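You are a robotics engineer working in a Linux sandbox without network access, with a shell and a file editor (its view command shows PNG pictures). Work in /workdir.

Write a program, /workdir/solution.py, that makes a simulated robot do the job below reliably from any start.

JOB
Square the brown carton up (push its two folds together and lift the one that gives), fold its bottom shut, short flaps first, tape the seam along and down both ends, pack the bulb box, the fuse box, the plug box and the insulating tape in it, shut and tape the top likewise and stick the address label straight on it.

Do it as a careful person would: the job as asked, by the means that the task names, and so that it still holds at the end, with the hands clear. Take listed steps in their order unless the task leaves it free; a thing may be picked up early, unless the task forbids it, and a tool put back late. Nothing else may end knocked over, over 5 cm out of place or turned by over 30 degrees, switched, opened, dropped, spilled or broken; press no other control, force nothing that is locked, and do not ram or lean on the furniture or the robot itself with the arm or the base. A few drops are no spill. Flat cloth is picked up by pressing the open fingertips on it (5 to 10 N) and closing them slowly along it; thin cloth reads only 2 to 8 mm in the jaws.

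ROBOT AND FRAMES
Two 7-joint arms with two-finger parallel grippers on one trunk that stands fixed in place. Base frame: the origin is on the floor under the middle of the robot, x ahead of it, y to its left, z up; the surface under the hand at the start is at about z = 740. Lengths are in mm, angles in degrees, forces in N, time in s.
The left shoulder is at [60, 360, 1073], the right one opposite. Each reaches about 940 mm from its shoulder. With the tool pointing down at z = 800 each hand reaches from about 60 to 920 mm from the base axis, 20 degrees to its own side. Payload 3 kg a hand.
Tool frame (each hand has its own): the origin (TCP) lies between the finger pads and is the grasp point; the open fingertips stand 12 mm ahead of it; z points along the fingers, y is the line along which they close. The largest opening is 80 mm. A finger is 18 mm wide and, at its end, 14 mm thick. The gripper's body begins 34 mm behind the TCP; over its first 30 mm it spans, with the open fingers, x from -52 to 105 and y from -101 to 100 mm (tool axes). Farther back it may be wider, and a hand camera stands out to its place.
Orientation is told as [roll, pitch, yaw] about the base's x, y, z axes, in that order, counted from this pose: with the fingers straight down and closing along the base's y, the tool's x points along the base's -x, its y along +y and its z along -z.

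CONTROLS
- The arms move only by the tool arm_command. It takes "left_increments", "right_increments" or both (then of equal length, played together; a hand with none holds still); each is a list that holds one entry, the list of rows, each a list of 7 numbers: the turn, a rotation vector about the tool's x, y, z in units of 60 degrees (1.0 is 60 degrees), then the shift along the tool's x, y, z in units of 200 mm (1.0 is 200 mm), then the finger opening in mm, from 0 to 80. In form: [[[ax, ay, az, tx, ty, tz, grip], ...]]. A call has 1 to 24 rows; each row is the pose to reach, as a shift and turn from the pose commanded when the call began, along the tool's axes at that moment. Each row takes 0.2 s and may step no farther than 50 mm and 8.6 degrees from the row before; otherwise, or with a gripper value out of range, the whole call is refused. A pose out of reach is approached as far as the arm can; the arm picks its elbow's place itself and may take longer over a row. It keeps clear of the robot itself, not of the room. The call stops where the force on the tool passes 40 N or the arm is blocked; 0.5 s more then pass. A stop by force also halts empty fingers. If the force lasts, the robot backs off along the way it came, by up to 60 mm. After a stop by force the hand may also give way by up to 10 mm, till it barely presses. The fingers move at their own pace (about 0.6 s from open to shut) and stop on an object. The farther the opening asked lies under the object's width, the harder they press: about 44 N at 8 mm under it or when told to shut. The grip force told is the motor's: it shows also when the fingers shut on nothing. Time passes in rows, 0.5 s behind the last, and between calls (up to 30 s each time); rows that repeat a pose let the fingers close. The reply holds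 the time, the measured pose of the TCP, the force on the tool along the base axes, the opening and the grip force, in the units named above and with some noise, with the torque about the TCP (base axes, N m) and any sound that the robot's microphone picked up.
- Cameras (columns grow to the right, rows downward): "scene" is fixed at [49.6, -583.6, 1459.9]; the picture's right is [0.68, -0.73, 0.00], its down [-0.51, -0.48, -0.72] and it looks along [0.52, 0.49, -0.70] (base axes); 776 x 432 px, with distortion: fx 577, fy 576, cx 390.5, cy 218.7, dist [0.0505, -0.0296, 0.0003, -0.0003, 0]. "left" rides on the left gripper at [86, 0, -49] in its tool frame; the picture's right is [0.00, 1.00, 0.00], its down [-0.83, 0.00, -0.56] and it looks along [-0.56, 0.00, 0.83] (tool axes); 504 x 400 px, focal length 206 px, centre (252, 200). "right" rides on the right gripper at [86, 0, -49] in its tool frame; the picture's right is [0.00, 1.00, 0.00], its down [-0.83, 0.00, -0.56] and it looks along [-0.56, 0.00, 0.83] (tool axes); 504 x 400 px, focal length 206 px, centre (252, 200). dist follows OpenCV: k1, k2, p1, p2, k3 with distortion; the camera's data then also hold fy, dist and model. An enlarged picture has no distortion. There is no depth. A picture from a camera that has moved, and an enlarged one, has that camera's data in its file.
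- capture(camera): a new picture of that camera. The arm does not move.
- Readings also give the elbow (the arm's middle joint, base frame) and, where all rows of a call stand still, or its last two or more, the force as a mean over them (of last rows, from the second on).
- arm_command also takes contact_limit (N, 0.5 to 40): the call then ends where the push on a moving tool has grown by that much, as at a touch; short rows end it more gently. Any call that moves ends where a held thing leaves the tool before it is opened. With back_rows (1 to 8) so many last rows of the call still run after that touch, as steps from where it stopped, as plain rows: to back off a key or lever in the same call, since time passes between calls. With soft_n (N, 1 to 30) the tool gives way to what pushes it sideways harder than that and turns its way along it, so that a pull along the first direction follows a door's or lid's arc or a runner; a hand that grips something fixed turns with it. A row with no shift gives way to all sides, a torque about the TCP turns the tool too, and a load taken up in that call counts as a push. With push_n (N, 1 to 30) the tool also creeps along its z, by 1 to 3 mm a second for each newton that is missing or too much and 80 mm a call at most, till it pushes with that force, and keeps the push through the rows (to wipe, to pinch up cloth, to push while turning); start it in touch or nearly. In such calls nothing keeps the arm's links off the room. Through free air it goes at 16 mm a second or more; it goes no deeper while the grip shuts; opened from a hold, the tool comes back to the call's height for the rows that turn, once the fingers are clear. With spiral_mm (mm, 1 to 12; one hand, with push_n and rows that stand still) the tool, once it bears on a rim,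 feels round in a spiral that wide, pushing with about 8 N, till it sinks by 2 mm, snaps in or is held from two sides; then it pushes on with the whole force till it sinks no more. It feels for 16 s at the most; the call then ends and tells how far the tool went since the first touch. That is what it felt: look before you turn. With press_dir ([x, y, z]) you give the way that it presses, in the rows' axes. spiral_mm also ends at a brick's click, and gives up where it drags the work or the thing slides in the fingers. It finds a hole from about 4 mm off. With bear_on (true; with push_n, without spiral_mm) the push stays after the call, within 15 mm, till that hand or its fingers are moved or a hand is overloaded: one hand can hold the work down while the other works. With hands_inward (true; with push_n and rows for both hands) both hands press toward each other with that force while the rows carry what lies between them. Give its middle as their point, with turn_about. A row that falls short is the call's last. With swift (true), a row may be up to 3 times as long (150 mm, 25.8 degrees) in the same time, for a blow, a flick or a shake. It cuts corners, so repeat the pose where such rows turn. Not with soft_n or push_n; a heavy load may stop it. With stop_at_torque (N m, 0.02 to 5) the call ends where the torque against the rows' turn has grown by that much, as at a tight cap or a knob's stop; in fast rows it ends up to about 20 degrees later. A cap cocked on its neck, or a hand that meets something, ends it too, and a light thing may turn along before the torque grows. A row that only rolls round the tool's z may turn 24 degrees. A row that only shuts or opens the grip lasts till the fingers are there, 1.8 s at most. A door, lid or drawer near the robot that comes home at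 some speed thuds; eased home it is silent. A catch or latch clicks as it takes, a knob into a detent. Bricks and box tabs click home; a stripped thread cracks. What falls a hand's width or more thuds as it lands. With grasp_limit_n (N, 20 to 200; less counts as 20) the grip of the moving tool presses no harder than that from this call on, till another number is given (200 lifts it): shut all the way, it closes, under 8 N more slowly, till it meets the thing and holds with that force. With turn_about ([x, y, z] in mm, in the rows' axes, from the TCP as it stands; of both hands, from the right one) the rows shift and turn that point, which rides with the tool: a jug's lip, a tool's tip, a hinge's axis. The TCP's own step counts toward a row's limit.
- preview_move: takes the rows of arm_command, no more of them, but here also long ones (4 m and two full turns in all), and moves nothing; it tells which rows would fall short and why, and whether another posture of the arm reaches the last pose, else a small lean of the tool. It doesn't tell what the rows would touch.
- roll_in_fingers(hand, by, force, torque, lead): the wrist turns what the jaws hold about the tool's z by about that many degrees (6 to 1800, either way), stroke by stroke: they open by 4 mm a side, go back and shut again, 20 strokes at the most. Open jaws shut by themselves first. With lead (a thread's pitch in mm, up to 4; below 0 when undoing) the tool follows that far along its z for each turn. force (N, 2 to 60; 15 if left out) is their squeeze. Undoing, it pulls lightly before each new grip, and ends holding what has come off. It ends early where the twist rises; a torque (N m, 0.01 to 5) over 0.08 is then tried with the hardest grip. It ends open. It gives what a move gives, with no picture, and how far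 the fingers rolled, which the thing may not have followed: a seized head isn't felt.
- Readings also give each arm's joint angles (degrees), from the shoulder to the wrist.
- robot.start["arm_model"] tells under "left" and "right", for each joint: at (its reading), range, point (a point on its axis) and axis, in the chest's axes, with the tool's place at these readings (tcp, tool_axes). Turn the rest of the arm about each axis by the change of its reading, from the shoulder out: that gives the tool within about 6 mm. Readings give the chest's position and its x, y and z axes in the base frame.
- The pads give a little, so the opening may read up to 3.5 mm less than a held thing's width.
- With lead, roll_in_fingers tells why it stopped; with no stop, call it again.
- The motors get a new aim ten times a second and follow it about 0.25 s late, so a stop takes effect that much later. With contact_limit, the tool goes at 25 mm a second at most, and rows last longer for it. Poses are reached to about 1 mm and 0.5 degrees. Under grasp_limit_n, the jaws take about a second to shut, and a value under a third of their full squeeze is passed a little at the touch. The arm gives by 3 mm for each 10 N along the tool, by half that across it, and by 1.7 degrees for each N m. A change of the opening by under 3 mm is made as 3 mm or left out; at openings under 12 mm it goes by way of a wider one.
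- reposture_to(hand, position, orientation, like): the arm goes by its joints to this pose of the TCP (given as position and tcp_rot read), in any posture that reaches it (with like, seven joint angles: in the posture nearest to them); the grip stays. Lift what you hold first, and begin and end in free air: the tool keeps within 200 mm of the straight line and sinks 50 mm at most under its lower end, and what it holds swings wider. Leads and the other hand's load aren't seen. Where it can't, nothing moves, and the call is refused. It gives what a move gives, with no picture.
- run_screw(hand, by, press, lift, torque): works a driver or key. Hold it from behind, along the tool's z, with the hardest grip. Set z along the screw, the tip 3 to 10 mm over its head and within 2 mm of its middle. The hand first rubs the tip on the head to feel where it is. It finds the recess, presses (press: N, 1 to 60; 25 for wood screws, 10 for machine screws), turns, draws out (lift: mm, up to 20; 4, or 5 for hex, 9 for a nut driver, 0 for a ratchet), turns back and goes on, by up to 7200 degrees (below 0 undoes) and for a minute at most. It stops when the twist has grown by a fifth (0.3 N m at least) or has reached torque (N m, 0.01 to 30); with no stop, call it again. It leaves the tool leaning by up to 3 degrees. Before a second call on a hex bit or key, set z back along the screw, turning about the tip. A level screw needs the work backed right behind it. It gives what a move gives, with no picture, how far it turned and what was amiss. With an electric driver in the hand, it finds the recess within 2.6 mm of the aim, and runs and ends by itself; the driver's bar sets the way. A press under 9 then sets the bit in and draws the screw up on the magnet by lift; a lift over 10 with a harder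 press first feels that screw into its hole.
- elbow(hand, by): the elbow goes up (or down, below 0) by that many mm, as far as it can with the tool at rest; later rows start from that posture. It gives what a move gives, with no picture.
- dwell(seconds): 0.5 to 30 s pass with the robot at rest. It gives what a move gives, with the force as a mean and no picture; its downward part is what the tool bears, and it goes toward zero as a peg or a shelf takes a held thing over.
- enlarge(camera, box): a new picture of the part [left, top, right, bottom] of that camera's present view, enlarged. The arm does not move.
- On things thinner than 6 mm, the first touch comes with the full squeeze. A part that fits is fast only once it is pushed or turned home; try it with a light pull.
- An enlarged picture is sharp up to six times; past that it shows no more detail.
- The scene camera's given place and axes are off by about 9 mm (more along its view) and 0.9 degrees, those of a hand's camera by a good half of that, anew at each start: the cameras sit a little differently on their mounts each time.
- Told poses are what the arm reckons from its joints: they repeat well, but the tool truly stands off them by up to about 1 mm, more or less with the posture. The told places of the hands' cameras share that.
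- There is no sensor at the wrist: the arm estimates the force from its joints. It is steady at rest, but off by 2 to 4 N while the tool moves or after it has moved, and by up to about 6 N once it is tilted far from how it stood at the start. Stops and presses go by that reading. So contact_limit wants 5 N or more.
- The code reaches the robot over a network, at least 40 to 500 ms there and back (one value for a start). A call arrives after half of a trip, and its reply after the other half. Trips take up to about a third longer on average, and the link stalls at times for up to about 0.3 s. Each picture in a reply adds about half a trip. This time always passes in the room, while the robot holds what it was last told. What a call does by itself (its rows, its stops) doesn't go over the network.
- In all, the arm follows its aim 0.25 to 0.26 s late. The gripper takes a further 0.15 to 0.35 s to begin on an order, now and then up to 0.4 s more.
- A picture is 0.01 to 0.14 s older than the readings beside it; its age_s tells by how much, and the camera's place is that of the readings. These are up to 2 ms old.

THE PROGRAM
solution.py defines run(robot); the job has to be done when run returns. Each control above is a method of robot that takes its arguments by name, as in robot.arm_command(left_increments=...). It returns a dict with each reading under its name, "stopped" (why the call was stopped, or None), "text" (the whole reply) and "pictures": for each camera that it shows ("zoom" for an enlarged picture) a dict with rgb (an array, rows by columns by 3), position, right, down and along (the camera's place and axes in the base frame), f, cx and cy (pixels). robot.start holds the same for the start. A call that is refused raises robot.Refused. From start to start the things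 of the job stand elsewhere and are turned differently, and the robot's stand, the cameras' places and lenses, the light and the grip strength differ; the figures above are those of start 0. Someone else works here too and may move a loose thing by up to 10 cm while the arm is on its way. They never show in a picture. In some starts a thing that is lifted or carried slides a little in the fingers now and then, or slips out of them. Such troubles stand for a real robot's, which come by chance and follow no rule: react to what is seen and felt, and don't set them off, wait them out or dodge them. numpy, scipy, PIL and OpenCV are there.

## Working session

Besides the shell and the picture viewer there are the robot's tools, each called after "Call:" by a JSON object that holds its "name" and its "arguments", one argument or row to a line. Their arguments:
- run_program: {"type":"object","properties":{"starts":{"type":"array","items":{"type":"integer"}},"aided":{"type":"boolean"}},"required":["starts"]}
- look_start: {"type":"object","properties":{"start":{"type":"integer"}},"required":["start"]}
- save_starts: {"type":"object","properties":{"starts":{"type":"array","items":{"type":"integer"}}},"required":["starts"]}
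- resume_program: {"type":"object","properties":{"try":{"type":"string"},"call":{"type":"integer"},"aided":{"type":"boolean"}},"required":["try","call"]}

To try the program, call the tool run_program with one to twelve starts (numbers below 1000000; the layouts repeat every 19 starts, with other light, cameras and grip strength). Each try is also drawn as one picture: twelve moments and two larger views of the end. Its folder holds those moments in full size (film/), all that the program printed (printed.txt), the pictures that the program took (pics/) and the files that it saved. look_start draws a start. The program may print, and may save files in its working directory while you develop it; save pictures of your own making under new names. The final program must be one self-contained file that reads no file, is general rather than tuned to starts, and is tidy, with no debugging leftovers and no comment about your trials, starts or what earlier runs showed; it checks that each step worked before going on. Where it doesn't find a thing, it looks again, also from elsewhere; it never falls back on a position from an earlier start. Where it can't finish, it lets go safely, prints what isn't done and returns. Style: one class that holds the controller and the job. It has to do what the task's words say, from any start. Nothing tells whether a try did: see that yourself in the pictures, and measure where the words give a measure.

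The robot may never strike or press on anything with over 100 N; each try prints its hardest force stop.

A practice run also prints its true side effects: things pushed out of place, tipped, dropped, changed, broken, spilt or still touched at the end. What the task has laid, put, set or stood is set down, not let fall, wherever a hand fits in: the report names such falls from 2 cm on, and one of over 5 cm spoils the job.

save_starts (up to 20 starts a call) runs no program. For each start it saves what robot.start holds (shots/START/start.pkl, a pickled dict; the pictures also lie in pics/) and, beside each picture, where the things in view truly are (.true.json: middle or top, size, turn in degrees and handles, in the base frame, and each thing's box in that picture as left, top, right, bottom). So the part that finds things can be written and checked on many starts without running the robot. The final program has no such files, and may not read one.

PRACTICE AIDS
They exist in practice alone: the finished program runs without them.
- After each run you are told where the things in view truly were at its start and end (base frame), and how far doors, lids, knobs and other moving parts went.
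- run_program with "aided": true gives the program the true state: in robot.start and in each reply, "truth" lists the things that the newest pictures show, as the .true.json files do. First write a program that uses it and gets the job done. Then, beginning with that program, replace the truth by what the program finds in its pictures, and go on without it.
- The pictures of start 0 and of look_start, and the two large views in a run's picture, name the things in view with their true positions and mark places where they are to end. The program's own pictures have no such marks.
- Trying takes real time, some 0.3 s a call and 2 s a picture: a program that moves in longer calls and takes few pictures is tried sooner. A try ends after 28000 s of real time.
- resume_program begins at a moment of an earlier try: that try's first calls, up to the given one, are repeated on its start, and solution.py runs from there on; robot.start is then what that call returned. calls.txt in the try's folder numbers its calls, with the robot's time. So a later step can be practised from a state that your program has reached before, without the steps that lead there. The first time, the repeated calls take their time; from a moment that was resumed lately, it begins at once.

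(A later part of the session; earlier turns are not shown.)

```bash
cd /workdir; ls; wc -l src/*; cat src/a_head.py
```

```text
base.py
dbg.py
dry.py
dry2.py
e1.py
e2.py
e3.py
e4.py
e5.py
e6.py
extra.json
gapat.py
gun.py
jm.py
k1.py
k2.py
k3.py
k4.py
k5.py
kin.py
last.sh
lastlog.py
lay.py
lb.py
mk.sh
mkworld.py
montage.py
mounts19.pkl
ortho.py
pics
pk.py
pr.py
runs
shots
show.py
solution.py
sq.py
src
start0
sv.py
t1.py
t2.py
t3.py
t4.py
t5.py
t6.py
tp.py
truth19.json
v
vt.py
world.py
  274 src/a_head.py
  275 src/b_motion.py
  187 src/c2_find.py
  216 src/c_vision.py
  516 src/d_job.py
 1468 total
"""Erects a flat carton, packs it, tapes it and labels it, with two arms.

Lengths are in mm, angles in degrees.  A pose is (position, axes, finger opening).  A place is
(x, y, yaw) on the table.  A solid is (centre, axes, half sizes, colour, number of sides).
"""
import itertools

import cv2
import numpy as np
from scipy.spatial.transform import Rotation

TABLE = 740.0
AHEAD, LEFT, UP = np.eye(3)
ORIGIN = np.zeros(3)
FINGERS_DOWN = np.diag([-1.0, 1.0, -1.0])
HANDS = ('left', 'right')
SIDE = {'left': 1, 'right': -1}

# The hand camera in the tool frame: its place, and its right, down and along as columns.
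CAMERA_AT = np.array([86.0, 0.0, -49.0])
CAMERA_AXES = np.array([[0.0, -0.8269, -0.5623], [1.0, 0.0, 0.0], [0.0, -0.5623, 0.8269]])

# Mean and spread of log(red / green) and log(blue / green).
COLOURS = {
    'kraft': (0.21, -0.40, 0.11, 0.14), 'wood': (0.60, -0.60, 0.14, 0.35),
    'white': (0.01, -0.07, 0.08, 0.08), 'slate': (-0.12, 0.10, 0.14, 0.16),
    'yellow': (0.15, -1.05, 0.12, 0.35), 'red': (0.88, -0.15, 0.35, 0.13),
    'blue': (-0.45, 0.40, 0.22, 0.18), 'green': (-0.62, -0.60, 0.30, 0.25),
    'orange': (0.43, -0.85, 0.10, 0.25),
}

# The carton: inner half sizes, card thickness, half heights of the walls, lengths of the flaps.
HALF_LENGTH, HALF_WIDTH, CARD = 110.0, 75.0, 3.5
LONG_WALL, SHORT_WALL, LONG_FLAP, SHORT_FLAP = 50.5, 46.5, 75.0, 77.0
MIDDLE_LEVEL = {'lying': TABLE + HALF_WIDTH + CARD, 'inverted': TABLE + LONG_WALL + LONG_FLAP,
                'on end': TABLE + HALF_LENGTH + CARD, 'upright': TABLE + LONG_WALL + CARD / 2}

# Size and colour of what is packed.
GOODS = {
    'bulb box': ((85, 40, 40), 'yellow'), 'plug box': ((60, 52, 40), 'blue'),
    'fuse box': ((66, 42, 24), 'red'), 'insulating tape': ((54, 54, 19), 'green'),
}
# Where each goes in the carton: how far left of its middle, on what level, and how long it may lie across.
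SLOTS = {'bulb box': (-29, TABLE + CARD, 85), 'plug box': (45, TABLE + CARD, 54),
         'fuse box': (-24, TABLE + CARD + 40, 66), 'insulating tape': (42, TABLE + CARD + 40, 54)}
LABEL_LEVEL = TABLE + 75

# The held tape gun in the tool frame: its roller, and spheres (x, y, z, radius) that fill it.
ROLLER, ROLLER_RADIUS = np.array([-194.2, -36.5, 0.0]), 12.0
GUN_SPHERES = np.array([(-91, 27, 0, 56), (-160, -15, 0, 28), (-188, -32, 0, 20), (40, 0, 0, 18), (85, 0, 0, 18)])

# A comfortable posture, the spread of the postures that are tried, and where an idle hand waits.
EASY_POSTURE = np.array([0.0, -10, 0, 125, 0, 65, -20])
POSTURE_SPREAD = np.array([45.0, 30, 45, 15, 85, 30, 70])
PARKED = {hand: (np.array([330.0, 560 * SIDE[hand], 1130]), FINGERS_DOWN, 80) for hand in HANDS}
NO_GO = 100


def vec(*values):
    return np.array(values, float)


def unit(v):
    return v / np.linalg.norm(v)


def sin(deg):
    return np.sin(np.radians(deg))


def cos(deg):
    return np.cos(np.radians(deg))


def wrap(deg, period=360):
    return (deg + period / 2) % period - period / 2


def heading(deg):
    return vec(cos(deg), sin(deg), 0)


def about(axis, deg):
    return Rotation.from_rotvec(np.radians(deg) * np.asarray(axis, float)).as_matrix()


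def yawed(deg):
    return np.array([[cos(deg), -sin(deg), 0], [sin(deg), cos(deg), 0], [0, 0, 1]])


def axes_from(z, y):
    return np.column_stack([np.cross(y, z), y, z])


def angle_between(first, second):
    return np.degrees(np.arccos(np.clip((np.sum(first * second) - 1) / 2, -1, 1)))


def solid(centre, half, axes=np.eye(3), colour=None, sides=4):
    return vec(*centre), axes, vec(*half), colour, sides


def moved(solids, origin, axes):
    return [(origin + axes @ c, axes @ a, *rest) for c, a, *rest in solids]


def placed(solids, place):
    return moved(solids, vec(place[0], place[1], TABLE), yawed(place[2]))


def stacked(solids):
    return (np.array([s[i] for s in solids]) for i in range(3))


def carton_shape(stance, skew=0.0, flaps=(0, 0, 0, 0)):
    """The carton's panels over the origin.  The flaps (long, short, long, short) are the upper
    ones, as angles from open toward shut.  Its length runs along x unless it stands on end."""
    width = HALF_WIDTH * vec(sin(skew), cos(skew), 0)
    length = vec(HALF_LENGTH, 0, 0)
    corners = [-length - width, length - width, length + width, width - length]
    lower = 90 if stance in ('on end', 'upright') else 0
    panels = []
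    for i in range(4):
        start, end = corners[i], corners[(i + 1) % 4]
        along, half = unit(end - start), np.linalg.norm(end - start) / 2
        inward = np.cross(UP, along)
        middle = (start + end) / 2 - inward * CARD / 2
        hinge, flap = (SHORT_WALL, SHORT_FLAP) if i % 2 else (LONG_WALL, LONG_FLAP)
        panels.append(solid(middle, (half, CARD / 2, hinge), axes_from(UP, inward), 'kraft'))
        for way, angle in ((1, flaps[i]), (-1, lower)):
            tip = way * UP * cos(angle) + inward * sin(angle)
            panels.append(solid(middle + way * hinge * UP + tip * flap / 2, (half - 2, CARD / 2, flap / 2),
                                axes_from(tip, np.cross(tip, along)), 'kraft'))
    if stance == 'lying':
        return moved(panels, UP * (width[1] + CARD), about(AHEAD, 90))
    return moved(panels, UP * (MIDDLE_LEVEL[stance] - TABLE), about(LEFT, -90 if stance == 'on end' else 0))


def goods_shape(name):
    size, colour = GOODS[name]
    return [solid(UP * size[2] / 2, vec(*size) / 2, colour=colour, sides=24 if 'tape' in name else 4)]


def gun_shape():
    """The tape gun on its side, from the spot where its handle is gripped: handle, roll, hub, nose."""
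    return [solid((-33, 0, 29), (64, 8, 16), colour='red'),
            solid((91, 27, 26), (54, 54, 26), colour='orange', sides=24),
            solid((91, 27, 52.3), (38, 38, 0.2), colour='red', sides=24),
            solid((175, -22, 29), (34, 24, 29))]


def label_shape():
    """The label, its length along x, and the feeder under it."""
    return [solid((0, 0, LABEL_LEVEL - TABLE), (57, 38, 0.2), colour='white'),
            solid((26, 0, 37), (59, 60, 37))]


def leaflet_shape():
    """The standing leaflet, from the middle of its foot; it leans toward x."""
    lean = about(LEFT, 28.5)
    return [solid(lean @ vec(1, 0, 151), (1, 210.5, 151), lean, 'white')]


def prism(sides):
    """Corners, and normals of the side faces, of a prism of half size one."""
    turns = np.arange(sides) * 360 / sides
    radius = 2 ** 0.5 if sides == 4 else 1
    corners = radius * np.column_stack([cos(turns - 180 / sides), sin(turns - 180 / sides)])
    return corners, np.column_stack([cos(turns), sin(turns)])


def ray_depths(eye, points, solids):
    """Where the ray to each point enters each solid, as a share of the way; inf where it misses."""
    centres, axes, halves = stacked(solids)
    halves = halves * np.array([[1, 1, 1] if s[4] == 4 else [0.85, 0.85, 1] for s in solids])
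    origin = np.einsum('sji,sj->si', axes, eye - centres)
    way = np.einsum('sji,nj->nsi', axes, points - eye) + 1e-9
    one, two = (-halves - origin) / way, (halves - origin) / way
    enter, leave = np.minimum(one, two).max(-1), np.maximum(one, two).min(-1)
    return np.where((enter < leave) & (leave > 0), enter, np.inf)


def gaps(points, solids):
    """Distance of each point from the nearest solid."""
    least = np.full(points.shape[:-1], np.inf)
    for centre, axes, half, _, sides in solids:
        local = (points - centre) @ axes
        out = np.abs(local) - half
        if sides > 4:
            out = np.stack([np.hypot(local[..., 0], local[..., 1]) - half[0], out[..., 2]], -1)
        outside = np.maximum(out, 0)
        least = np.minimum(least, np.sqrt((outside * outside).sum(-1)) + np.minimum(out.max(-1), 0))
    return least


def corners_of(solids):
    signs = np.array(list(itertools.product((-1, 1), repeat=3)))
    return np.vstack([centre + signs * half @ axes.T for centre, axes, half, _, _ in solids])


def hand_spheres(opening):
    """Spheres (x, y, z, radius) that fill the hand, its camera and its wrist, in the tool frame."""
    spheres = [(-42, 0, -62, 22), (92, 0, -66, 21), (55, 0, -82, 10), (0, 0, -130, 48), (0, 0, -185, 52),
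               (0, 0, -240, 52)]
    spheres += [(0, y, z, 21) for y in np.linspace(-84, 84, 7) for z in (-55, -82)]
    for k in (-1, 1):
        spheres += [(0, k * (opening / 2 + 5), 3, 10), (0, k * (opening / 2 + 14), -22, 12),
                    (0, k * 92, -46, 15), (0, k * 70, -130, 26)]
    return np.array(spheres)


def hand_points(opening):
    """Points on the edges of the hand's body, its block, its camera and its fingers, in the tool frame."""
    boxes = [((-20, -104, -100), (20, 104, -34)), ((-55, -17, -80), (-31, 17, -44)), ((74, -14, -82), (111, 14, -49)),
             ((-44, -30, -200), (44, 30, -110))]
    for k in (-1, 1):
        boxes += [((-9, k * opening / 2, -8), (9, k * (opening / 2 + 13), 12)),
                  ((-10, k * opening / 2, -34), (10, k * (opening / 2 + 24), -22))]
    return np.array([point for low, high in boxes for point in itertools.product(
        *(np.linspace(a, b, int(abs(b - a) / 25) + 2) for a, b in zip(low, high)))])


def penalty(value, good, bad):
    """Nothing while a value is on the good side, 10 at the bad mark, and very much beyond that."""
    share = np.maximum((good - value) / (good - bad), 0)
    return 10 * np.minimum(share, 3) ** 2 + 100 * (share > 1)


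def rows_between(start, leg, step, turn):
    """Steps of the hands from their poses through those of a leg, all hands in time."""
    paths = {hand: leg[hand] for hand in HANDS if hand in leg}
    rows, last = {hand: [] for hand in paths}, dict(start)
    for i in range(max(len(path) for path in paths.values())):
        goals = {hand: path[min(i, len(path) - 1)] for hand, path in paths.items()}
        count = int(max(max(np.linalg.norm(goal[0] - last[hand][0]) / step,
                            angle_between(goal[1], last[hand][1]) / turn) for hand, goal in goals.items()) + 0.999)
        for hand, (position, axes, opening) in goals.items():
            swing = Rotation.from_matrix(last[hand][1].T @ axes).as_rotvec()
            rows[hand] += [(last[hand][0] + share * (position - last[hand][0]),
                            last[hand][1] @ Rotation.from_rotvec(share * swing).as_matrix(), opening)
                           for share in np.linspace(0, 1, max(count, 1) + 1)[1:]]
        last.update(goals)
    return rows


def at_place(legs, place):
    """Legs that were laid out round the origin, for a place."""
    shift, axes = vec(place[0], place[1], 0), yawed(place[2])
    return [{key: [(shift + axes @ p, axes @ a, o) for p, a, o in value] if key in HANDS else value
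             for key, value in leg.items()} for leg in legs]


def touching(point, axes, spot, opening):
    """The pose that brings a spot of the tool frame to a point."""
    return point - axes @ spot, axes, opening


def shifted(pose, shift, opening=None):
    return pose[0] + shift, pose[1], pose[2] if opening is None else opening


def leaning(hand, lean):
    """Fingers down and closing along y, with the hand leaning out to its own side."""
    return about(AHEAD, -SIDE[hand] * lean) @ FINGERS_DOWN


def both(pose_of, rows, **pace):
    """A leg in which both hands go through pose_of(hand, *row)."""
    return dict({hand: [pose_of(hand, *row) for row in rows] for hand in HANDS}, **pace)


class Packer:
    """The controller of both arms and their cameras, and the job."""
```

```bash
cd /workdir; cat src/b_motion.py; cat src/c_vision.py
```

```text
    def __init__(self, robot):
        self.robot = robot
        self.now = robot.start
        self.rng = np.random.default_rng(1)
        self.chains = {hand: self.chain_of(robot.start, hand) for hand in HANDS}
        self.aim = {hand: (*self.pose(hand), min(self.opening(hand), 80)) for hand in HANDS}
        self.loads = {hand: np.zeros((0, 4)) for hand in HANDS}
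        self.mounts = {hand: np.zeros(6) for hand in HANDS}
        self.lens = {hand: {key: robot.start['pictures'][hand][key] for key in ('f', 'cx', 'cy')} for hand in HANDS}
        self.things = {}
        self.places = {}
        self.desk = None
        self.stance, self.skew, self.flaps = 'lying', 88.0, np.zeros(4)

    # ------------------------------------------------------------------ moving

    def pose(self, hand):
        turn = Rotation.from_euler('xyz', self.now[hand + '_tcp_rot'], degrees=True)
        return vec(*self.now[hand + '_position']), turn.as_matrix() @ FINGERS_DOWN

    def angles(self, hand):
        return vec(*self.now[hand + '_joint angles'])

    def opening(self, hand):
        return self.now[hand + '_gripper_width']

    def move(self, step=30, turn=7, hold=0, wait=0, options=None, **paths):
        """Runs one leg: the hands through their poses, then rows at rest.  False if it was cut short."""
        rows = {hand: path + path[-1:] * hold for hand, path in rows_between(self.aim, paths, step, turn).items()}
        for first in range(0, max(len(path) for path in rows.values()), 24):
            arguments = dict(options or {})
            for hand, path in rows.items():
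                origin, frame, _ = self.aim[hand]
                arguments[hand + '_increments'] = [[
                    [*(np.degrees(Rotation.from_matrix(frame.T @ axes).as_rotvec()) / 60).tolist(),
                     *((position - origin) @ frame / 200).tolist(), float(opening)]
                    for position, axes, opening in path[first:first + 24]]]
            self.now = self.robot.arm_command(**arguments)
            cut = self.now['stopped'] or 'out of reach' in self.now['text'] or 'short' in self.now['text']
            for hand, path in rows.items():
                last = path[first:first + 24][-1]
                self.aim[hand] = (*self.pose(hand), last[2]) if cut else last
            if cut:
                return False
        if wait:
            self.now = self.robot.dwell(seconds=wait)
        return True

    def play(self, legs):
        for leg in legs:
            if not self.move(**leg):
                raise RuntimeError('a move was stopped: ' + (self.now['stopped'] or 'out of reach'))

    def reposture(self, hand, angles, pose=None):
        position, axes = pose[:2] if pose else (part[0] for part in self.forward(hand, angles[None])[:2])
        turn = Rotation.from_matrix(axes @ FINGERS_DOWN).as_euler('xyz', degrees=True)
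        self.now = self.robot.reposture_to(hand=hand, position=position.tolist(), orientation=turn.tolist(),
                                           like=angles.tolist())
        if self.now['stopped']:
            self.aim[hand] = (*self.pose(hand), self.aim[hand][2])
            raise RuntimeError('a move was stopped: ' + self.now['stopped'])
        self.aim[hand] = (position, axes, self.aim[hand][2])

    def stage(self, legs, postures=None):
        """Brings the hands to the first poses of the legs, in postures from which they can run them."""
        if postures is None:
            costs, postures = self.rate(legs, [ORIGIN], 150, True)
            if costs[0] >= NO_GO:
                raise RuntimeError('no posture of the arms fits')
            postures = postures[0]
        firsts = {hand: next((leg[hand][0] for leg in legs if hand in leg), PARKED[hand]) for hand in HANDS}
        goals = {hand: postures[hand] if hand in postures else self.parked(hand) for hand in HANDS}
        start = {hand: self.angles(hand) for hand in HANDS}
        for first, second in (HANDS, HANDS[::-1]):
            routes = [(first, self.route(first, start[first], goals[first], start[second])),
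                      (second, self.route(second, start[second], goals[second], goals[first]))]
            if all(route for _, route in routes):
                break
        else:
            aside = self.parked(first)
            routes = [(first, self.route(first, start[first], aside, start[second])),
                      (second, self.route(second, start[second], goals[second], aside)),
                      (first, self.route(first, aside, goals[first], goals[second]))]
            if not all(route for _, route in routes):
                raise RuntimeError('no free way for the arms')
        for hand, route in routes:
            for angles in route:
                if angles is route[-1] and np.allclose(angles, goals[hand]):
                    if hand in postures or np.abs(angles - self.angles(hand)).max() > 5:
                        self.reposture(hand, angles, firsts[hand])
                else:
                    self.reposture(hand, angles)

    def perform(self, legs):
        self.stage(legs)
        self.play(legs)

    # ------------------------------------------------------------------ planning

    @staticmethod
    def chain_of(start, hand):
        model, chest, origin = start['arm_model'][hand], np.array(start['chest axes']), vec(*start['chest position'])
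        axes = np.array([unit(axis @ chest) for axis in np.array(model['axis'])])
        crosses = np.array([np.cross(np.eye(3), axis) for axis in axes])
        return {'at': vec(*model['at']), 'axes': axes, 'points': origin + np.array(model['point']) @ chest,
                'crosses': crosses, 'squares': crosses @ crosses, 'range': np.array(model['range']).T,
                'tcp': origin + vec(*model['tcp']) @ chest, 'tool': (np.array(model['tool_axes']) @ chest).T}

    def forward(self, hand, angles):
        """For many postures: the tool's position and axes, and each joint's axis and a point on it."""
        chain = self.chains[hand]
        change = (angles - chain['at'])[..., None, None]
        turns = np.eye(3) + sin(change) * chain['crosses'] + (1 - cos(change)) * chain['squares']
        turn, shift = np.tile(np.eye(3), (len(angles), 1, 1)), 0
        axes, points = [], []
        for i in range(7):
            axes.append(turn @ chain['axes'][i])
            points.append(turn @ chain['points'][i] + shift)
            turn = turn @ turns[:, i]
            shift = points[-1] - turn @ chain['points'][i]
        return turn @ chain['tcp'] + shift, turn @ chain['tool'], np.stack(axes, 1), np.stack(points, 1)

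    def toward(self, hand, angles, positions, frames):
        """One least-change step of many postures toward their poses, and how far off they were."""
        tcp, tool, axes, points = self.forward(hand, angles)
        turn = frames @ tool.transpose(0, 2, 1)
        swing = (turn[:, [2, 0, 1], [1, 2, 0]] - turn[:, [1, 2, 0], [2, 0, 1]]) / 2
        size = np.linalg.norm(swing, axis=1, keepdims=True) + 1e-9
        swing *= np.arctan2(size, (np.trace(turn, axis1=1, axis2=2)[:, None] - 1) / 2) / size
        error = np.hstack([(positions - tcp) / 300, swing])
        slopes = np.concatenate([np.cross(axes, tcp[:, None] - points) / 300, axes], 2)
        change = (slopes @ np.linalg.solve(slopes.transpose(0, 2, 1) @ slopes + 1e-4 * np.eye(6), error[..., None]))
        change = np.degrees(change[..., 0])
        change /= np.maximum(np.abs(change).max(1, keepdims=True) / 30, 1)
        return angles + change, 300 * np.linalg.norm(error, axis=1)

    def arm_spheres(self, hand, angles):
        """Centres and radii of spheres that fill the forearm (4), the upper arm and base (5) and the hand."""
        tcp, tool, _, joints = self.forward(hand, angles.reshape(-1, 7))
        shoulder, bend, elbow, wrist = (joints[:, i] for i in (0, 2, 3, 5))
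        links = [wrist + share * (elbow - wrist) for share in (0, 0.3, 0.65, 1)]
        links += [bend, (shoulder + bend) / 2, shoulder, shoulder - 120 * UP, shoulder - 240 * UP]
        spheres = np.vstack([hand_spheres(60), self.loads[hand]])
        centres = np.concatenate([np.stack(links, 1), tcp[:, None] + spheres[:, :3] @ tool.transpose(0, 2, 1)], 1)
        return centres.reshape(angles.shape[:-1] + (-1, 3)), np.r_[64, 58, 60, 68, [72] * 5, spheres[:, 3]]

    @staticmethod
    def gap_between(one, other):
        """Least gap between two sets of spheres, each (centres, radii)."""
        squares = ((one[0] ** 2).sum(-1)[..., None] + (other[0] ** 2).sum(-1)[..., None, :]
                   - 2 * one[0] @ np.swapaxes(other[0], -1, -2))
        return (np.sqrt(np.maximum(squares, 0)) - one[1][:, None] - other[1]).min((-1, -2))

    def obstacles(self, *but):
        return [part for name, solids in self.things.items() if name not in but for part in solids]

    def postures_for(self, hand, positions, frames, tries, but):
        """Postures from which the arm follows each of many paths.  Gives for each its path's number,
        its cost, and the joint angles on the way."""
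        low, high = self.chains[hand]['range']
        seeds = EASY_POSTURE + POSTURE_SPREAD * np.random.default_rng(2).normal(size=(tries, 7))
        seeds[:2] = self.angles(hand), EASY_POSTURE
        owners = np.repeat(np.arange(positions.shape[1]), tries)
        angles = np.tile(seeds, (positions.shape[1], 1))
        for _ in range(16):
            angles, off = self.toward(hand, np.clip(angles, low + 8, high - 8), positions[0, owners], frames[0, owners])
        found = np.flatnonzero(off < 2)
        found = found[np.unique(np.column_stack([owners, angles // 12])[found], axis=0, return_index=True)[1]]
        owners, way, worst = owners[found], [angles[found]], np.zeros(len(found))
        for position, frame in zip(positions[1:], frames[1:]):
            angles, _ = self.toward(hand, way[-1], position[owners], frame[owners])
            angles, off = self.toward(hand, angles, position[owners], frame[owners])
            way.append(angles)
            worst = np.maximum(worst, off)
        way = np.array(way)
        costs = (penalty(np.minimum(way - low - vec(0, 0, 0, 12, 0, 0, 0), high - way).min((0, 2)), 18, 2)
                 + penalty(np.abs(np.diff(way, axis=0, prepend=way[:1])).max((0, 2)), 20, 40) + NO_GO * (worst > 20)
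                 + 0.15 * (((way - EASY_POSTURE) / POSTURE_SPREAD) ** 2).mean(0).sum(1))
        fit = costs < NO_GO
        owners, costs, way = owners[fit], costs[fit], way[:, fit]
        if len(owners):
            centres, radii = self.arm_spheres(hand, way[::2])
            room = np.minimum(gaps(centres[:, :, :5], self.obstacles(*but)), centres[:, :, :5, 2] - TABLE) - radii[:5]
            own = self.gap_between((centres[:, :, 4:9], radii[4:9]), (centres[:, :, 9:], radii[9:]))
            costs += penalty(room.min((0, 2)), 45, 5) + penalty(own.min(0), 70, 25)
        return owners, costs, way

    def rate(self, legs, places, tries=16, from_here=False, but=('carton',)):
        """What it costs to run the legs at each of the places, and the best postures to begin from."""
        rows = {hand: [next(leg[hand][0] for leg in legs if hand in leg)]
                for hand in HANDS if any(hand in leg for leg in legs)}
        for leg in legs:
            start = {hand: path[-1] for hand, path in rows.items()}
            steps = rows_between(start, {hand: leg.get(hand, [start[hand]]) for hand in rows}, 15, 4)
            count = len(next(iter(steps.values())))
            for i in range(count):
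                apart = max(max(np.linalg.norm(steps[hand][i][0] - path[-1][0]) / 45,
                                angle_between(steps[hand][i][1], path[-1][1]) / 10) for hand, path in rows.items())
                if apart > (1 if i < count - 1 else 0.2):
                    for hand, path in rows.items():
                        path.append(steps[hand][i])
        turns = np.array([yawed(place[2]) for place in places])
        costs, paths = np.zeros(len(places)), {}
        for hand, path in rows.items():
            positions = np.array([turns @ pose[0] for pose in path]) + np.asarray(places) * (1, 1, 0)
            paths[hand] = positions, np.array([turns @ pose[1] for pose in path])
            room = np.inf
            for position, frame, pose in zip(*paths[hand], path):
                spheres = np.vstack([hand_spheres(pose[2]), self.loads[hand]])
                centres = position[:, None] + spheres[:, :3] @ frame.transpose(0, 2, 1)
                room = np.minimum(room, (gaps(centres, self.obstacles(*but)) - spheres[:, 3]).min(1))
            costs += penalty(room, 25, 1)
        clear = np.flatnonzero(costs < NO_GO)
        best = [None] * len(places)
        if not len(clear):
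            return costs, best
        choices = {hand: self.postures_for(hand, p[:, clear], f[:, clear], tries, but) for hand, (p, f) in paths.items()}
        for number, index in enumerate(clear):
            options = {}
            for hand, (owners, cost, way) in choices.items():
                mine = np.flatnonzero(owners == number)
                cost = cost[mine] + from_here * 0.01 * np.abs(way[0, mine] - self.angles(hand)).max(1)
                order = cost.argsort()[:12 if from_here else 4]
                options[hand] = cost[order], way[:, mine[order]]
            if min(len(cost) for cost, _ in options.values()) == 0:
                costs[index] += 3 * NO_GO
                continue
            total = next(iter(options.values()))[0]
            if len(options) == 2:
                (left, radii), (right, sizes) = (self.arm_spheres(hand, options[hand][1][::2]) for hand in HANDS)
                left, right = left[:, :, None], right[:, None]
                gap = np.minimum(self.gap_between((left[..., :9, :], radii[:9]), (right, sizes)),
                                 self.gap_between((left, radii), (right[..., :9, :], sizes[:9]))).min(0)
                total = options['left'][0][:, None] + options['right'][0] + penalty(gap, 90, 35)
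            picks = np.unravel_index(total.argmin(), total.shape)
            costs[index] += total.min()
            best[index] = {hand: options[hand][1][0, pick] for hand, pick in zip(options, picks)}
        return costs, best

    def parked(self, hand):
        angles = EASY_POSTURE[None]
        for _ in range(12):
            angles, _ = self.toward(hand, angles, PARKED[hand][0][None], PARKED[hand][1][None])
        return angles[0]

    def route(self, hand, start, goal, other):
        """Postures, a short way apart, that lead to the goal clear of everything; None if there are none."""
        other = self.arm_spheres(HANDS[hand == 'left'], other)
        low, high = self.chains[hand]['range']

        def room(angles):
            centres, radii = self.arm_spheres(hand, angles)
            own = self.gap_between((centres[..., 4:9, :], radii[4:9]), (centres[..., 9:, :], radii[9:]))
            apart = self.gap_between((centres, radii), other)
            centres, radii = np.delete(centres, np.s_[5:9], -2), np.delete(radii, np.s_[5:9])
            free = np.minimum(gaps(centres, self.obstacles()), centres[..., 2] - TABLE - 20) - radii
            return np.stack([free.min(-1), own - 25, apart - 25], -1)

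        needed = np.minimum(room(np.array([start, goal])).min(0) - 3, 35)
        vias = ((start + goal) / 2)[None]
        for spread in (0, 15, 30, 45):
            if spread:
                middles = np.where(self.rng.random((120, 1)) < 0.7, (start + goal) / 2, self.parked(hand))
                vias = np.clip(middles + spread * self.rng.normal(size=(120, 7)), low + 12, high - 12)
            shares = np.linspace(0, 1, 14)[:, None, None]
            ways = np.concatenate([start + shares * (vias - start), vias + shares * (goal - vias)])
            lengths = np.linalg.norm(vias - start, axis=1) + np.linalg.norm(goal - vias, axis=1)
            lengths[(room(ways) < needed).any((0, 2))] = np.inf
            if np.isfinite(lengths.min()):
                stops = [start, vias[lengths.argmin()], goal] if spread else [start, goal]
                stride = 25 if len(self.loads[hand]) else 45
                return [angles for one, two in zip(stops, stops[1:])
                        for angles in np.linspace(one, two, int(np.abs(two - one).max() / stride) + 2)[1:]]
        return None

    # ------------------------------------------------------------------ seeing

    @staticmethod
    def view_from(hand, picture, opening):
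        """A picture with what the search needs: smoothed pixels, chroma and the hand's own fingers."""
        rgb = cv2.GaussianBlur(picture['rgb'].astype(np.float32), (0, 0), 0.8)
        logs = np.log(cv2.GaussianBlur(rgb, (0, 0), 0.8) + 4)
        eye = vec(*picture['position'])
        axes = np.column_stack([picture['right'], picture['down'], picture['along']])
        tool = axes @ CAMERA_AXES.T
        fingers = [solid((0, k * (opening / 2 + 14), -14), (13, 18, 29)) for k in (-1, 1)]
        fingers.append(solid((0, 0, -60), (26, 110, 30)))
        return {'hand': hand, 'rgb': rgb, 'chroma': logs[..., [0, 2]] - logs[..., [1]], 'likeness': {},
                'position': eye, 'axes': axes, 'f': picture['f'], 'centre': vec(picture['cx'], picture['cy']) - 0.5,
                'fingers': moved(fingers, eye - tool @ CAMERA_AT, tool)}

    def camera(self, view, mounts=None):
        """The camera's place and axes, corrected for how it sits on its mount."""
        mount = (mounts or self.mounts)[view['hand']]
        return (view['position'] + view['axes'] @ mount[:3],
                view['axes'] @ Rotation.from_rotvec(np.radians(mount[3:])).as_matrix())

    def project(self, view, points, mounts=None):
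        eye, axes = self.camera(view, mounts)
        local = (points - eye) @ axes
        depth = local[..., 2:]
        return view['centre'] + view['f'] * local[..., :2] / np.where(depth > 20, depth, 1e-3)

    @staticmethod
    def sample(image, pixels, outside=0.0):
        flat = np.clip(pixels, -1e4, 1e4).reshape(-1, pixels.shape[-2], 2).astype(np.float32)
        parts = [cv2.remap(image, flat[i:i + 30000], None, cv2.INTER_LINEAR, borderValue=(outside,) * 3)
                 for i in range(0, len(flat), 30000)]
        return np.concatenate(parts).reshape(pixels.shape[:-1] + image.shape[2:])

    def likeness(self, view, colour):
        """How much each pixel looks like the colour, from 0 to 1; nan where the fingers hide it."""
        if colour not in view['likeness']:
            red, blue, red_spread, blue_spread = COLOURS[colour]
            off = ((view['chroma'] - (red, blue)) / (red_spread, blue_spread)) ** 2
            like = np.exp(-0.25 * off.sum(-1) ** 2 / 2).astype(np.float32)
            if colour == 'white':
                level = view['rgb'].mean(-1)
                like *= np.clip(level / np.percentile(level, 97) * 3 - 1, 0, 1)
            for finger in view['fingers'][:2]:
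                hull = cv2.convexHull(np.clip(self.project(view, corners_of([finger])), -1e4, 1e4).astype(np.int32))
                cv2.fillConvexPoly(like, hull, float('nan'))
            view['likeness'][colour] = like
        return view['likeness'][colour]

    def colour_score(self, views, spots, places):
        """For each place, how well the spots (colour, weight, points of a shape) match the views."""
        places = np.asarray(places, float)
        c, s = cos(places[:, 2:]), sin(places[:, 2:])
        score = np.zeros(len(places))
        for colour, weight, points in spots:
            x, y, z = points.T
            world = np.stack([places[:, :1] + c * x - s * y, places[:, 1:2] + s * x + c * y, TABLE + z + 0 * c], -1)
            seen = np.concatenate([self.sample(self.likeness(view, colour), self.project(view, world), np.nan)
                                   for view in views], 1)
            score += weight * np.nansum(seen, 1) / (np.isfinite(seen).sum(1) + 0.15 * len(points))
        return score

    @staticmethod
    def spots_of(shape):
        """Points on a shape that show its colours and, for a plain shape, points around it that must not."""
        rng, spots = np.random.default_rng(0), []
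        colours = sorted({s[3] for s in shape if s[3]})
        for colour in colours:
            parts = [s for s in shape if s[3] == colour]
            points = []
            for centre, axes, half, _, sides in parts:
                local = rng.uniform(-1, 1, (max(60 // len(parts), 10), 3))
                if half.min() > 5:
                    local[:, :2] *= 0.85 / np.linalg.norm(local[:, :2], np.inf if sides == 4 else 2, 1, True)
                    local[:, 2] = 1
                else:
                    local = np.sign(local) * np.abs(local) ** 0.4 * (0.93 if sides == 4 else 0.65)
                points.append(centre + local * half @ axes.T)
            spots.append((colour, 1 / len(colours), np.vstack(points)))
        if len(shape) < 3:
            centre, axes, half, colour, sides = shape[0]
            ring = np.array([heading(turn) for turn in range(0, 360, 12)])
            ring /= np.linalg.norm(ring, np.inf if sides == 4 else 2, 1, True)
            order = [1, 2, 0] if half.argmin() == 0 else [0, 1, 2]
            spots.append((colour, -0.6, centre + ring * (half[order] + 14) @ axes[:, order].T))
        return spots

    def search(self, views, shape, middle, reach, turn, step, others=(), count=3):
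        """The few best places of a shape by its colours, within reach and turn of a place."""
        spots = self.spots_of(shape)
        radius = max(np.linalg.norm(points[:, :2], axis=1).max() for _, _, points in spots)
        steps = vec(step, step, min(np.degrees(step / radius), 30))

        def grid(centre, spans, pitch):
            lines = [c + p * np.arange(-(span // p), span // p + 1) for c, span, p in zip(centre, spans, pitch)]
            return np.array(list(itertools.product(*lines)))

        places = grid(middle, (*np.broadcast_to(reach, 2), turn), steps)
        places = places[gaps(np.column_stack([places[:, :2], np.full(len(places), TABLE + 25)]), others) > 8]
        scores = np.concatenate([self.colour_score(views, spots, places[i:i + 5000])
                                 for i in range(0, len(places), 5000)])
        found = []
        for _ in range(count):
            best = places[scores.argmax()]
            near = grid(best, steps * (1, 1, turn > 0), steps / 3.01)
            fine = self.colour_score(views, spots, near)
            found.append((fine.max(), near[fine.argmax()]))
            scores[(np.abs(places - best) < 2.5 * steps).all(1)] = -1
        return [(score, place) for score, place in found if score > 0.6 * max(s for s, _ in found)]

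    def outline(self, view, solids, others, mounts=None):
        """Points on the visible outlines of the coloured solids: owner, own coordinates, image normal."""
        eye, camera_axes = self.camera(view, mounts)
        owners, spots, tangents = [], [], []
        for index, (centre, axes, half, colour, sides) in enumerate(solids):
            if colour is None:
                continue
            seen_from = (eye - centre) @ axes / half
            corners, normals = prism(sides)
            front = normals @ seen_from[:2] > 1
            edges = [((*corners[i], -1), (*corners[i], 1)) for i in range(sides) if front[i] != front[i - 1]]
            edges += [((*corners[i], z), (*corners[(i + 1) % sides], z))
                      for z in (-1, 1) for i in range(sides) if front[i] != (z * seen_from[2] > 1)]
            scale = view['f'] / max(np.linalg.norm(eye - centre), 100)
            for start, end in np.array(edges).reshape(-1, 2, 3):
                tangent = axes @ ((end - start) * half)
                length = np.linalg.norm(tangent)
                number = min(int(length * scale / 6 + 0.7), 40) if length > 5 else 0
                for share in (np.arange(number) + 0.5) / max(number, 1):
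                    owners.append(index)
                    spots.append(start + share * (end - start))
                    tangents.append(tangent)
        owners, spots = np.array(owners, int), np.array(spots).reshape(-1, 3)
        points = self.on_solids(solids, owners, spots)
        outward = np.cross(points - eye, np.array(tangents).reshape(-1, 3))
        inward = np.array([solids[i][0] for i in owners]).reshape(-1, 3) - points
        outward *= -np.sign((outward * inward).sum(1, keepdims=True)) / np.linalg.norm(outward, axis=1, keepdims=True)
        distance = np.linalg.norm(points - eye, axis=1, keepdims=True)
        beside = points + outward * np.maximum(distance * 2.5 / view['f'], 2.5)
        free = ray_depths(eye, beside, solids).min(1) > 1 + 8 / distance[:, 0]
        free &= ray_depths(eye, points, list(others) + view['fingers']).min(1) > 1
        free &= (ray_depths(eye, points, solids) > 1 - 2 / distance).all(1)
        pixels = self.project(view, points, mounts)
        free &= ((pixels > 4) & (pixels < vec(*view['rgb'].shape[1::-1]) - 5)).all(1)
        normals = (outward @ camera_axes)[free, :2]
        return owners[free], spots[free], normals / np.linalg.norm(normals, axis=1, keepdims=True)

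    @staticmethod
    def on_solids(solids, owners, spots):
        centres, axes, halves = stacked(solids)
        return centres[owners] + np.einsum('nij,nj->ni', axes[owners], spots * halves[owners])

    def edge_peaks(self, view, pixels, normals, colours, reach):
        """Offsets along the normals, and strengths, of the picture's edges near outline points."""
        offsets = np.arange(-reach - 2, reach + 3.0)
        line = pixels[:, None] + normals[:, None] * offsets[:, None]
        across = (normals @ ((0, 1), (-1, 0)))[:, None]
        profile = sum(self.sample(view['rgb'], line + k * across, np.nan) for k in (-2, 0, 2)) / 3
        slope = np.nan_to_num(np.linalg.norm(profile[:, 2:] - profile[:, :-2], axis=-1))
        before, here, after = slope[:, :-2], slope[:, 1:-1], slope[:, 2:]
        peak = (here > before) & (here >= after)
        where = offsets[2:-2] + 0.5 * (before - after) / np.where(peak, before - 2 * here + after, -1) * peak
        contrast = (here / (np.nan_to_num(profile[:, 2:-2].mean(-1)) + 25)) ** 2
        inside = np.zeros(here.shape)
        for colour in set(colours):
            mine = colours == colour
            inside[mine] = self.sample(self.likeness(view, colour), line[mine, 2:-2] - 4 * normals[mine, None])
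        return where, peak * contrast / (contrast + 0.012) * (0.3 + 0.7 * np.nan_to_num(inside))

    def fit(self, views, build, start, spread, others=(), reaches=(12, 6, 3)):
        """Adjusts the parameters of build(parameters) -> (solids, mounts) until its outlines lie on edges.
        Returns them, and for each solid how many outline points are visible and how many lie on an edge."""
        start, spread = np.array(start, float), np.array(spread, float)
        now = start.copy()
        for reach in reaches:
            solids, mounts = build(now)
            nudged = [build(now + 0.05 * step) for step in np.eye(len(now))]
            rows = []
            for view in views:
                owners, spots, normals = self.outline(view, solids, others, mounts)
                if len(owners):
                    pixels = self.project(view, self.on_solids(solids, owners, spots), mounts)
                    shifts = [self.project(view, self.on_solids(s, owners, spots), m) - pixels for s, m in nudged]
                    colours = np.array([solids[i][3] for i in owners])
                    rows.append((owners, np.einsum('kni,ni->nk', np.array(shifts) / 0.05, normals),
                                 *self.edge_peaks(view, pixels, normals, colours, reach)))
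            if not rows:
                return now, np.zeros(len(solids)), np.zeros(len(solids))
            owners, slopes, where, strength = (np.concatenate(part) for part in zip(*rows))
            change = np.zeros(len(now))
            for width in np.geomspace(reach / 2, reach / 4, 8):
                miss = where - (slopes @ change)[:, None]
                pull = strength * np.exp(-0.5 * (miss / width) ** 2)
                pull /= pull.sum(1, keepdims=True) + 0.15
                weight = 0.25 / width ** 2
                normal = weight * slopes.T @ (slopes * pull.sum(1, keepdims=True)) + np.diag(spread ** -2)
                change = np.linalg.solve(normal, weight * slopes.T @ (pull * where).sum(1)
                                         + (start - now) / spread ** 2)
            now += change
        on_edge = (np.minimum(strength / 0.25, 1) * (np.abs(where - (slopes @ change)[:, None]) < 1.5)).max(1)
        return now, np.bincount(owners, minlength=len(solids)), np.bincount(owners, on_edge, len(solids))

    def locate(self, views, shape, middle, reach, turn, step, others=()):
        """The place of a rigid shape, or None if the views don't show it."""
        best = (0.0, None)
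        for _, place in self.search(views, shape, middle, reach, turn, step, others):
            place, seen, good = self.fit(views, lambda p: (placed(shape, p), None), place,
                                         (step, step, 15 if turn else 1e-3), others)
            colour = self.colour_score(views, self.spots_of(shape), [place])[0]
            support = good.sum() / (seen.sum() + 5)
            if colour > 0.2 and support > 0.3 and colour * support > best[0]:
                best = (colour * support, place)
        self.quality = best[0]
        return best[1]
```

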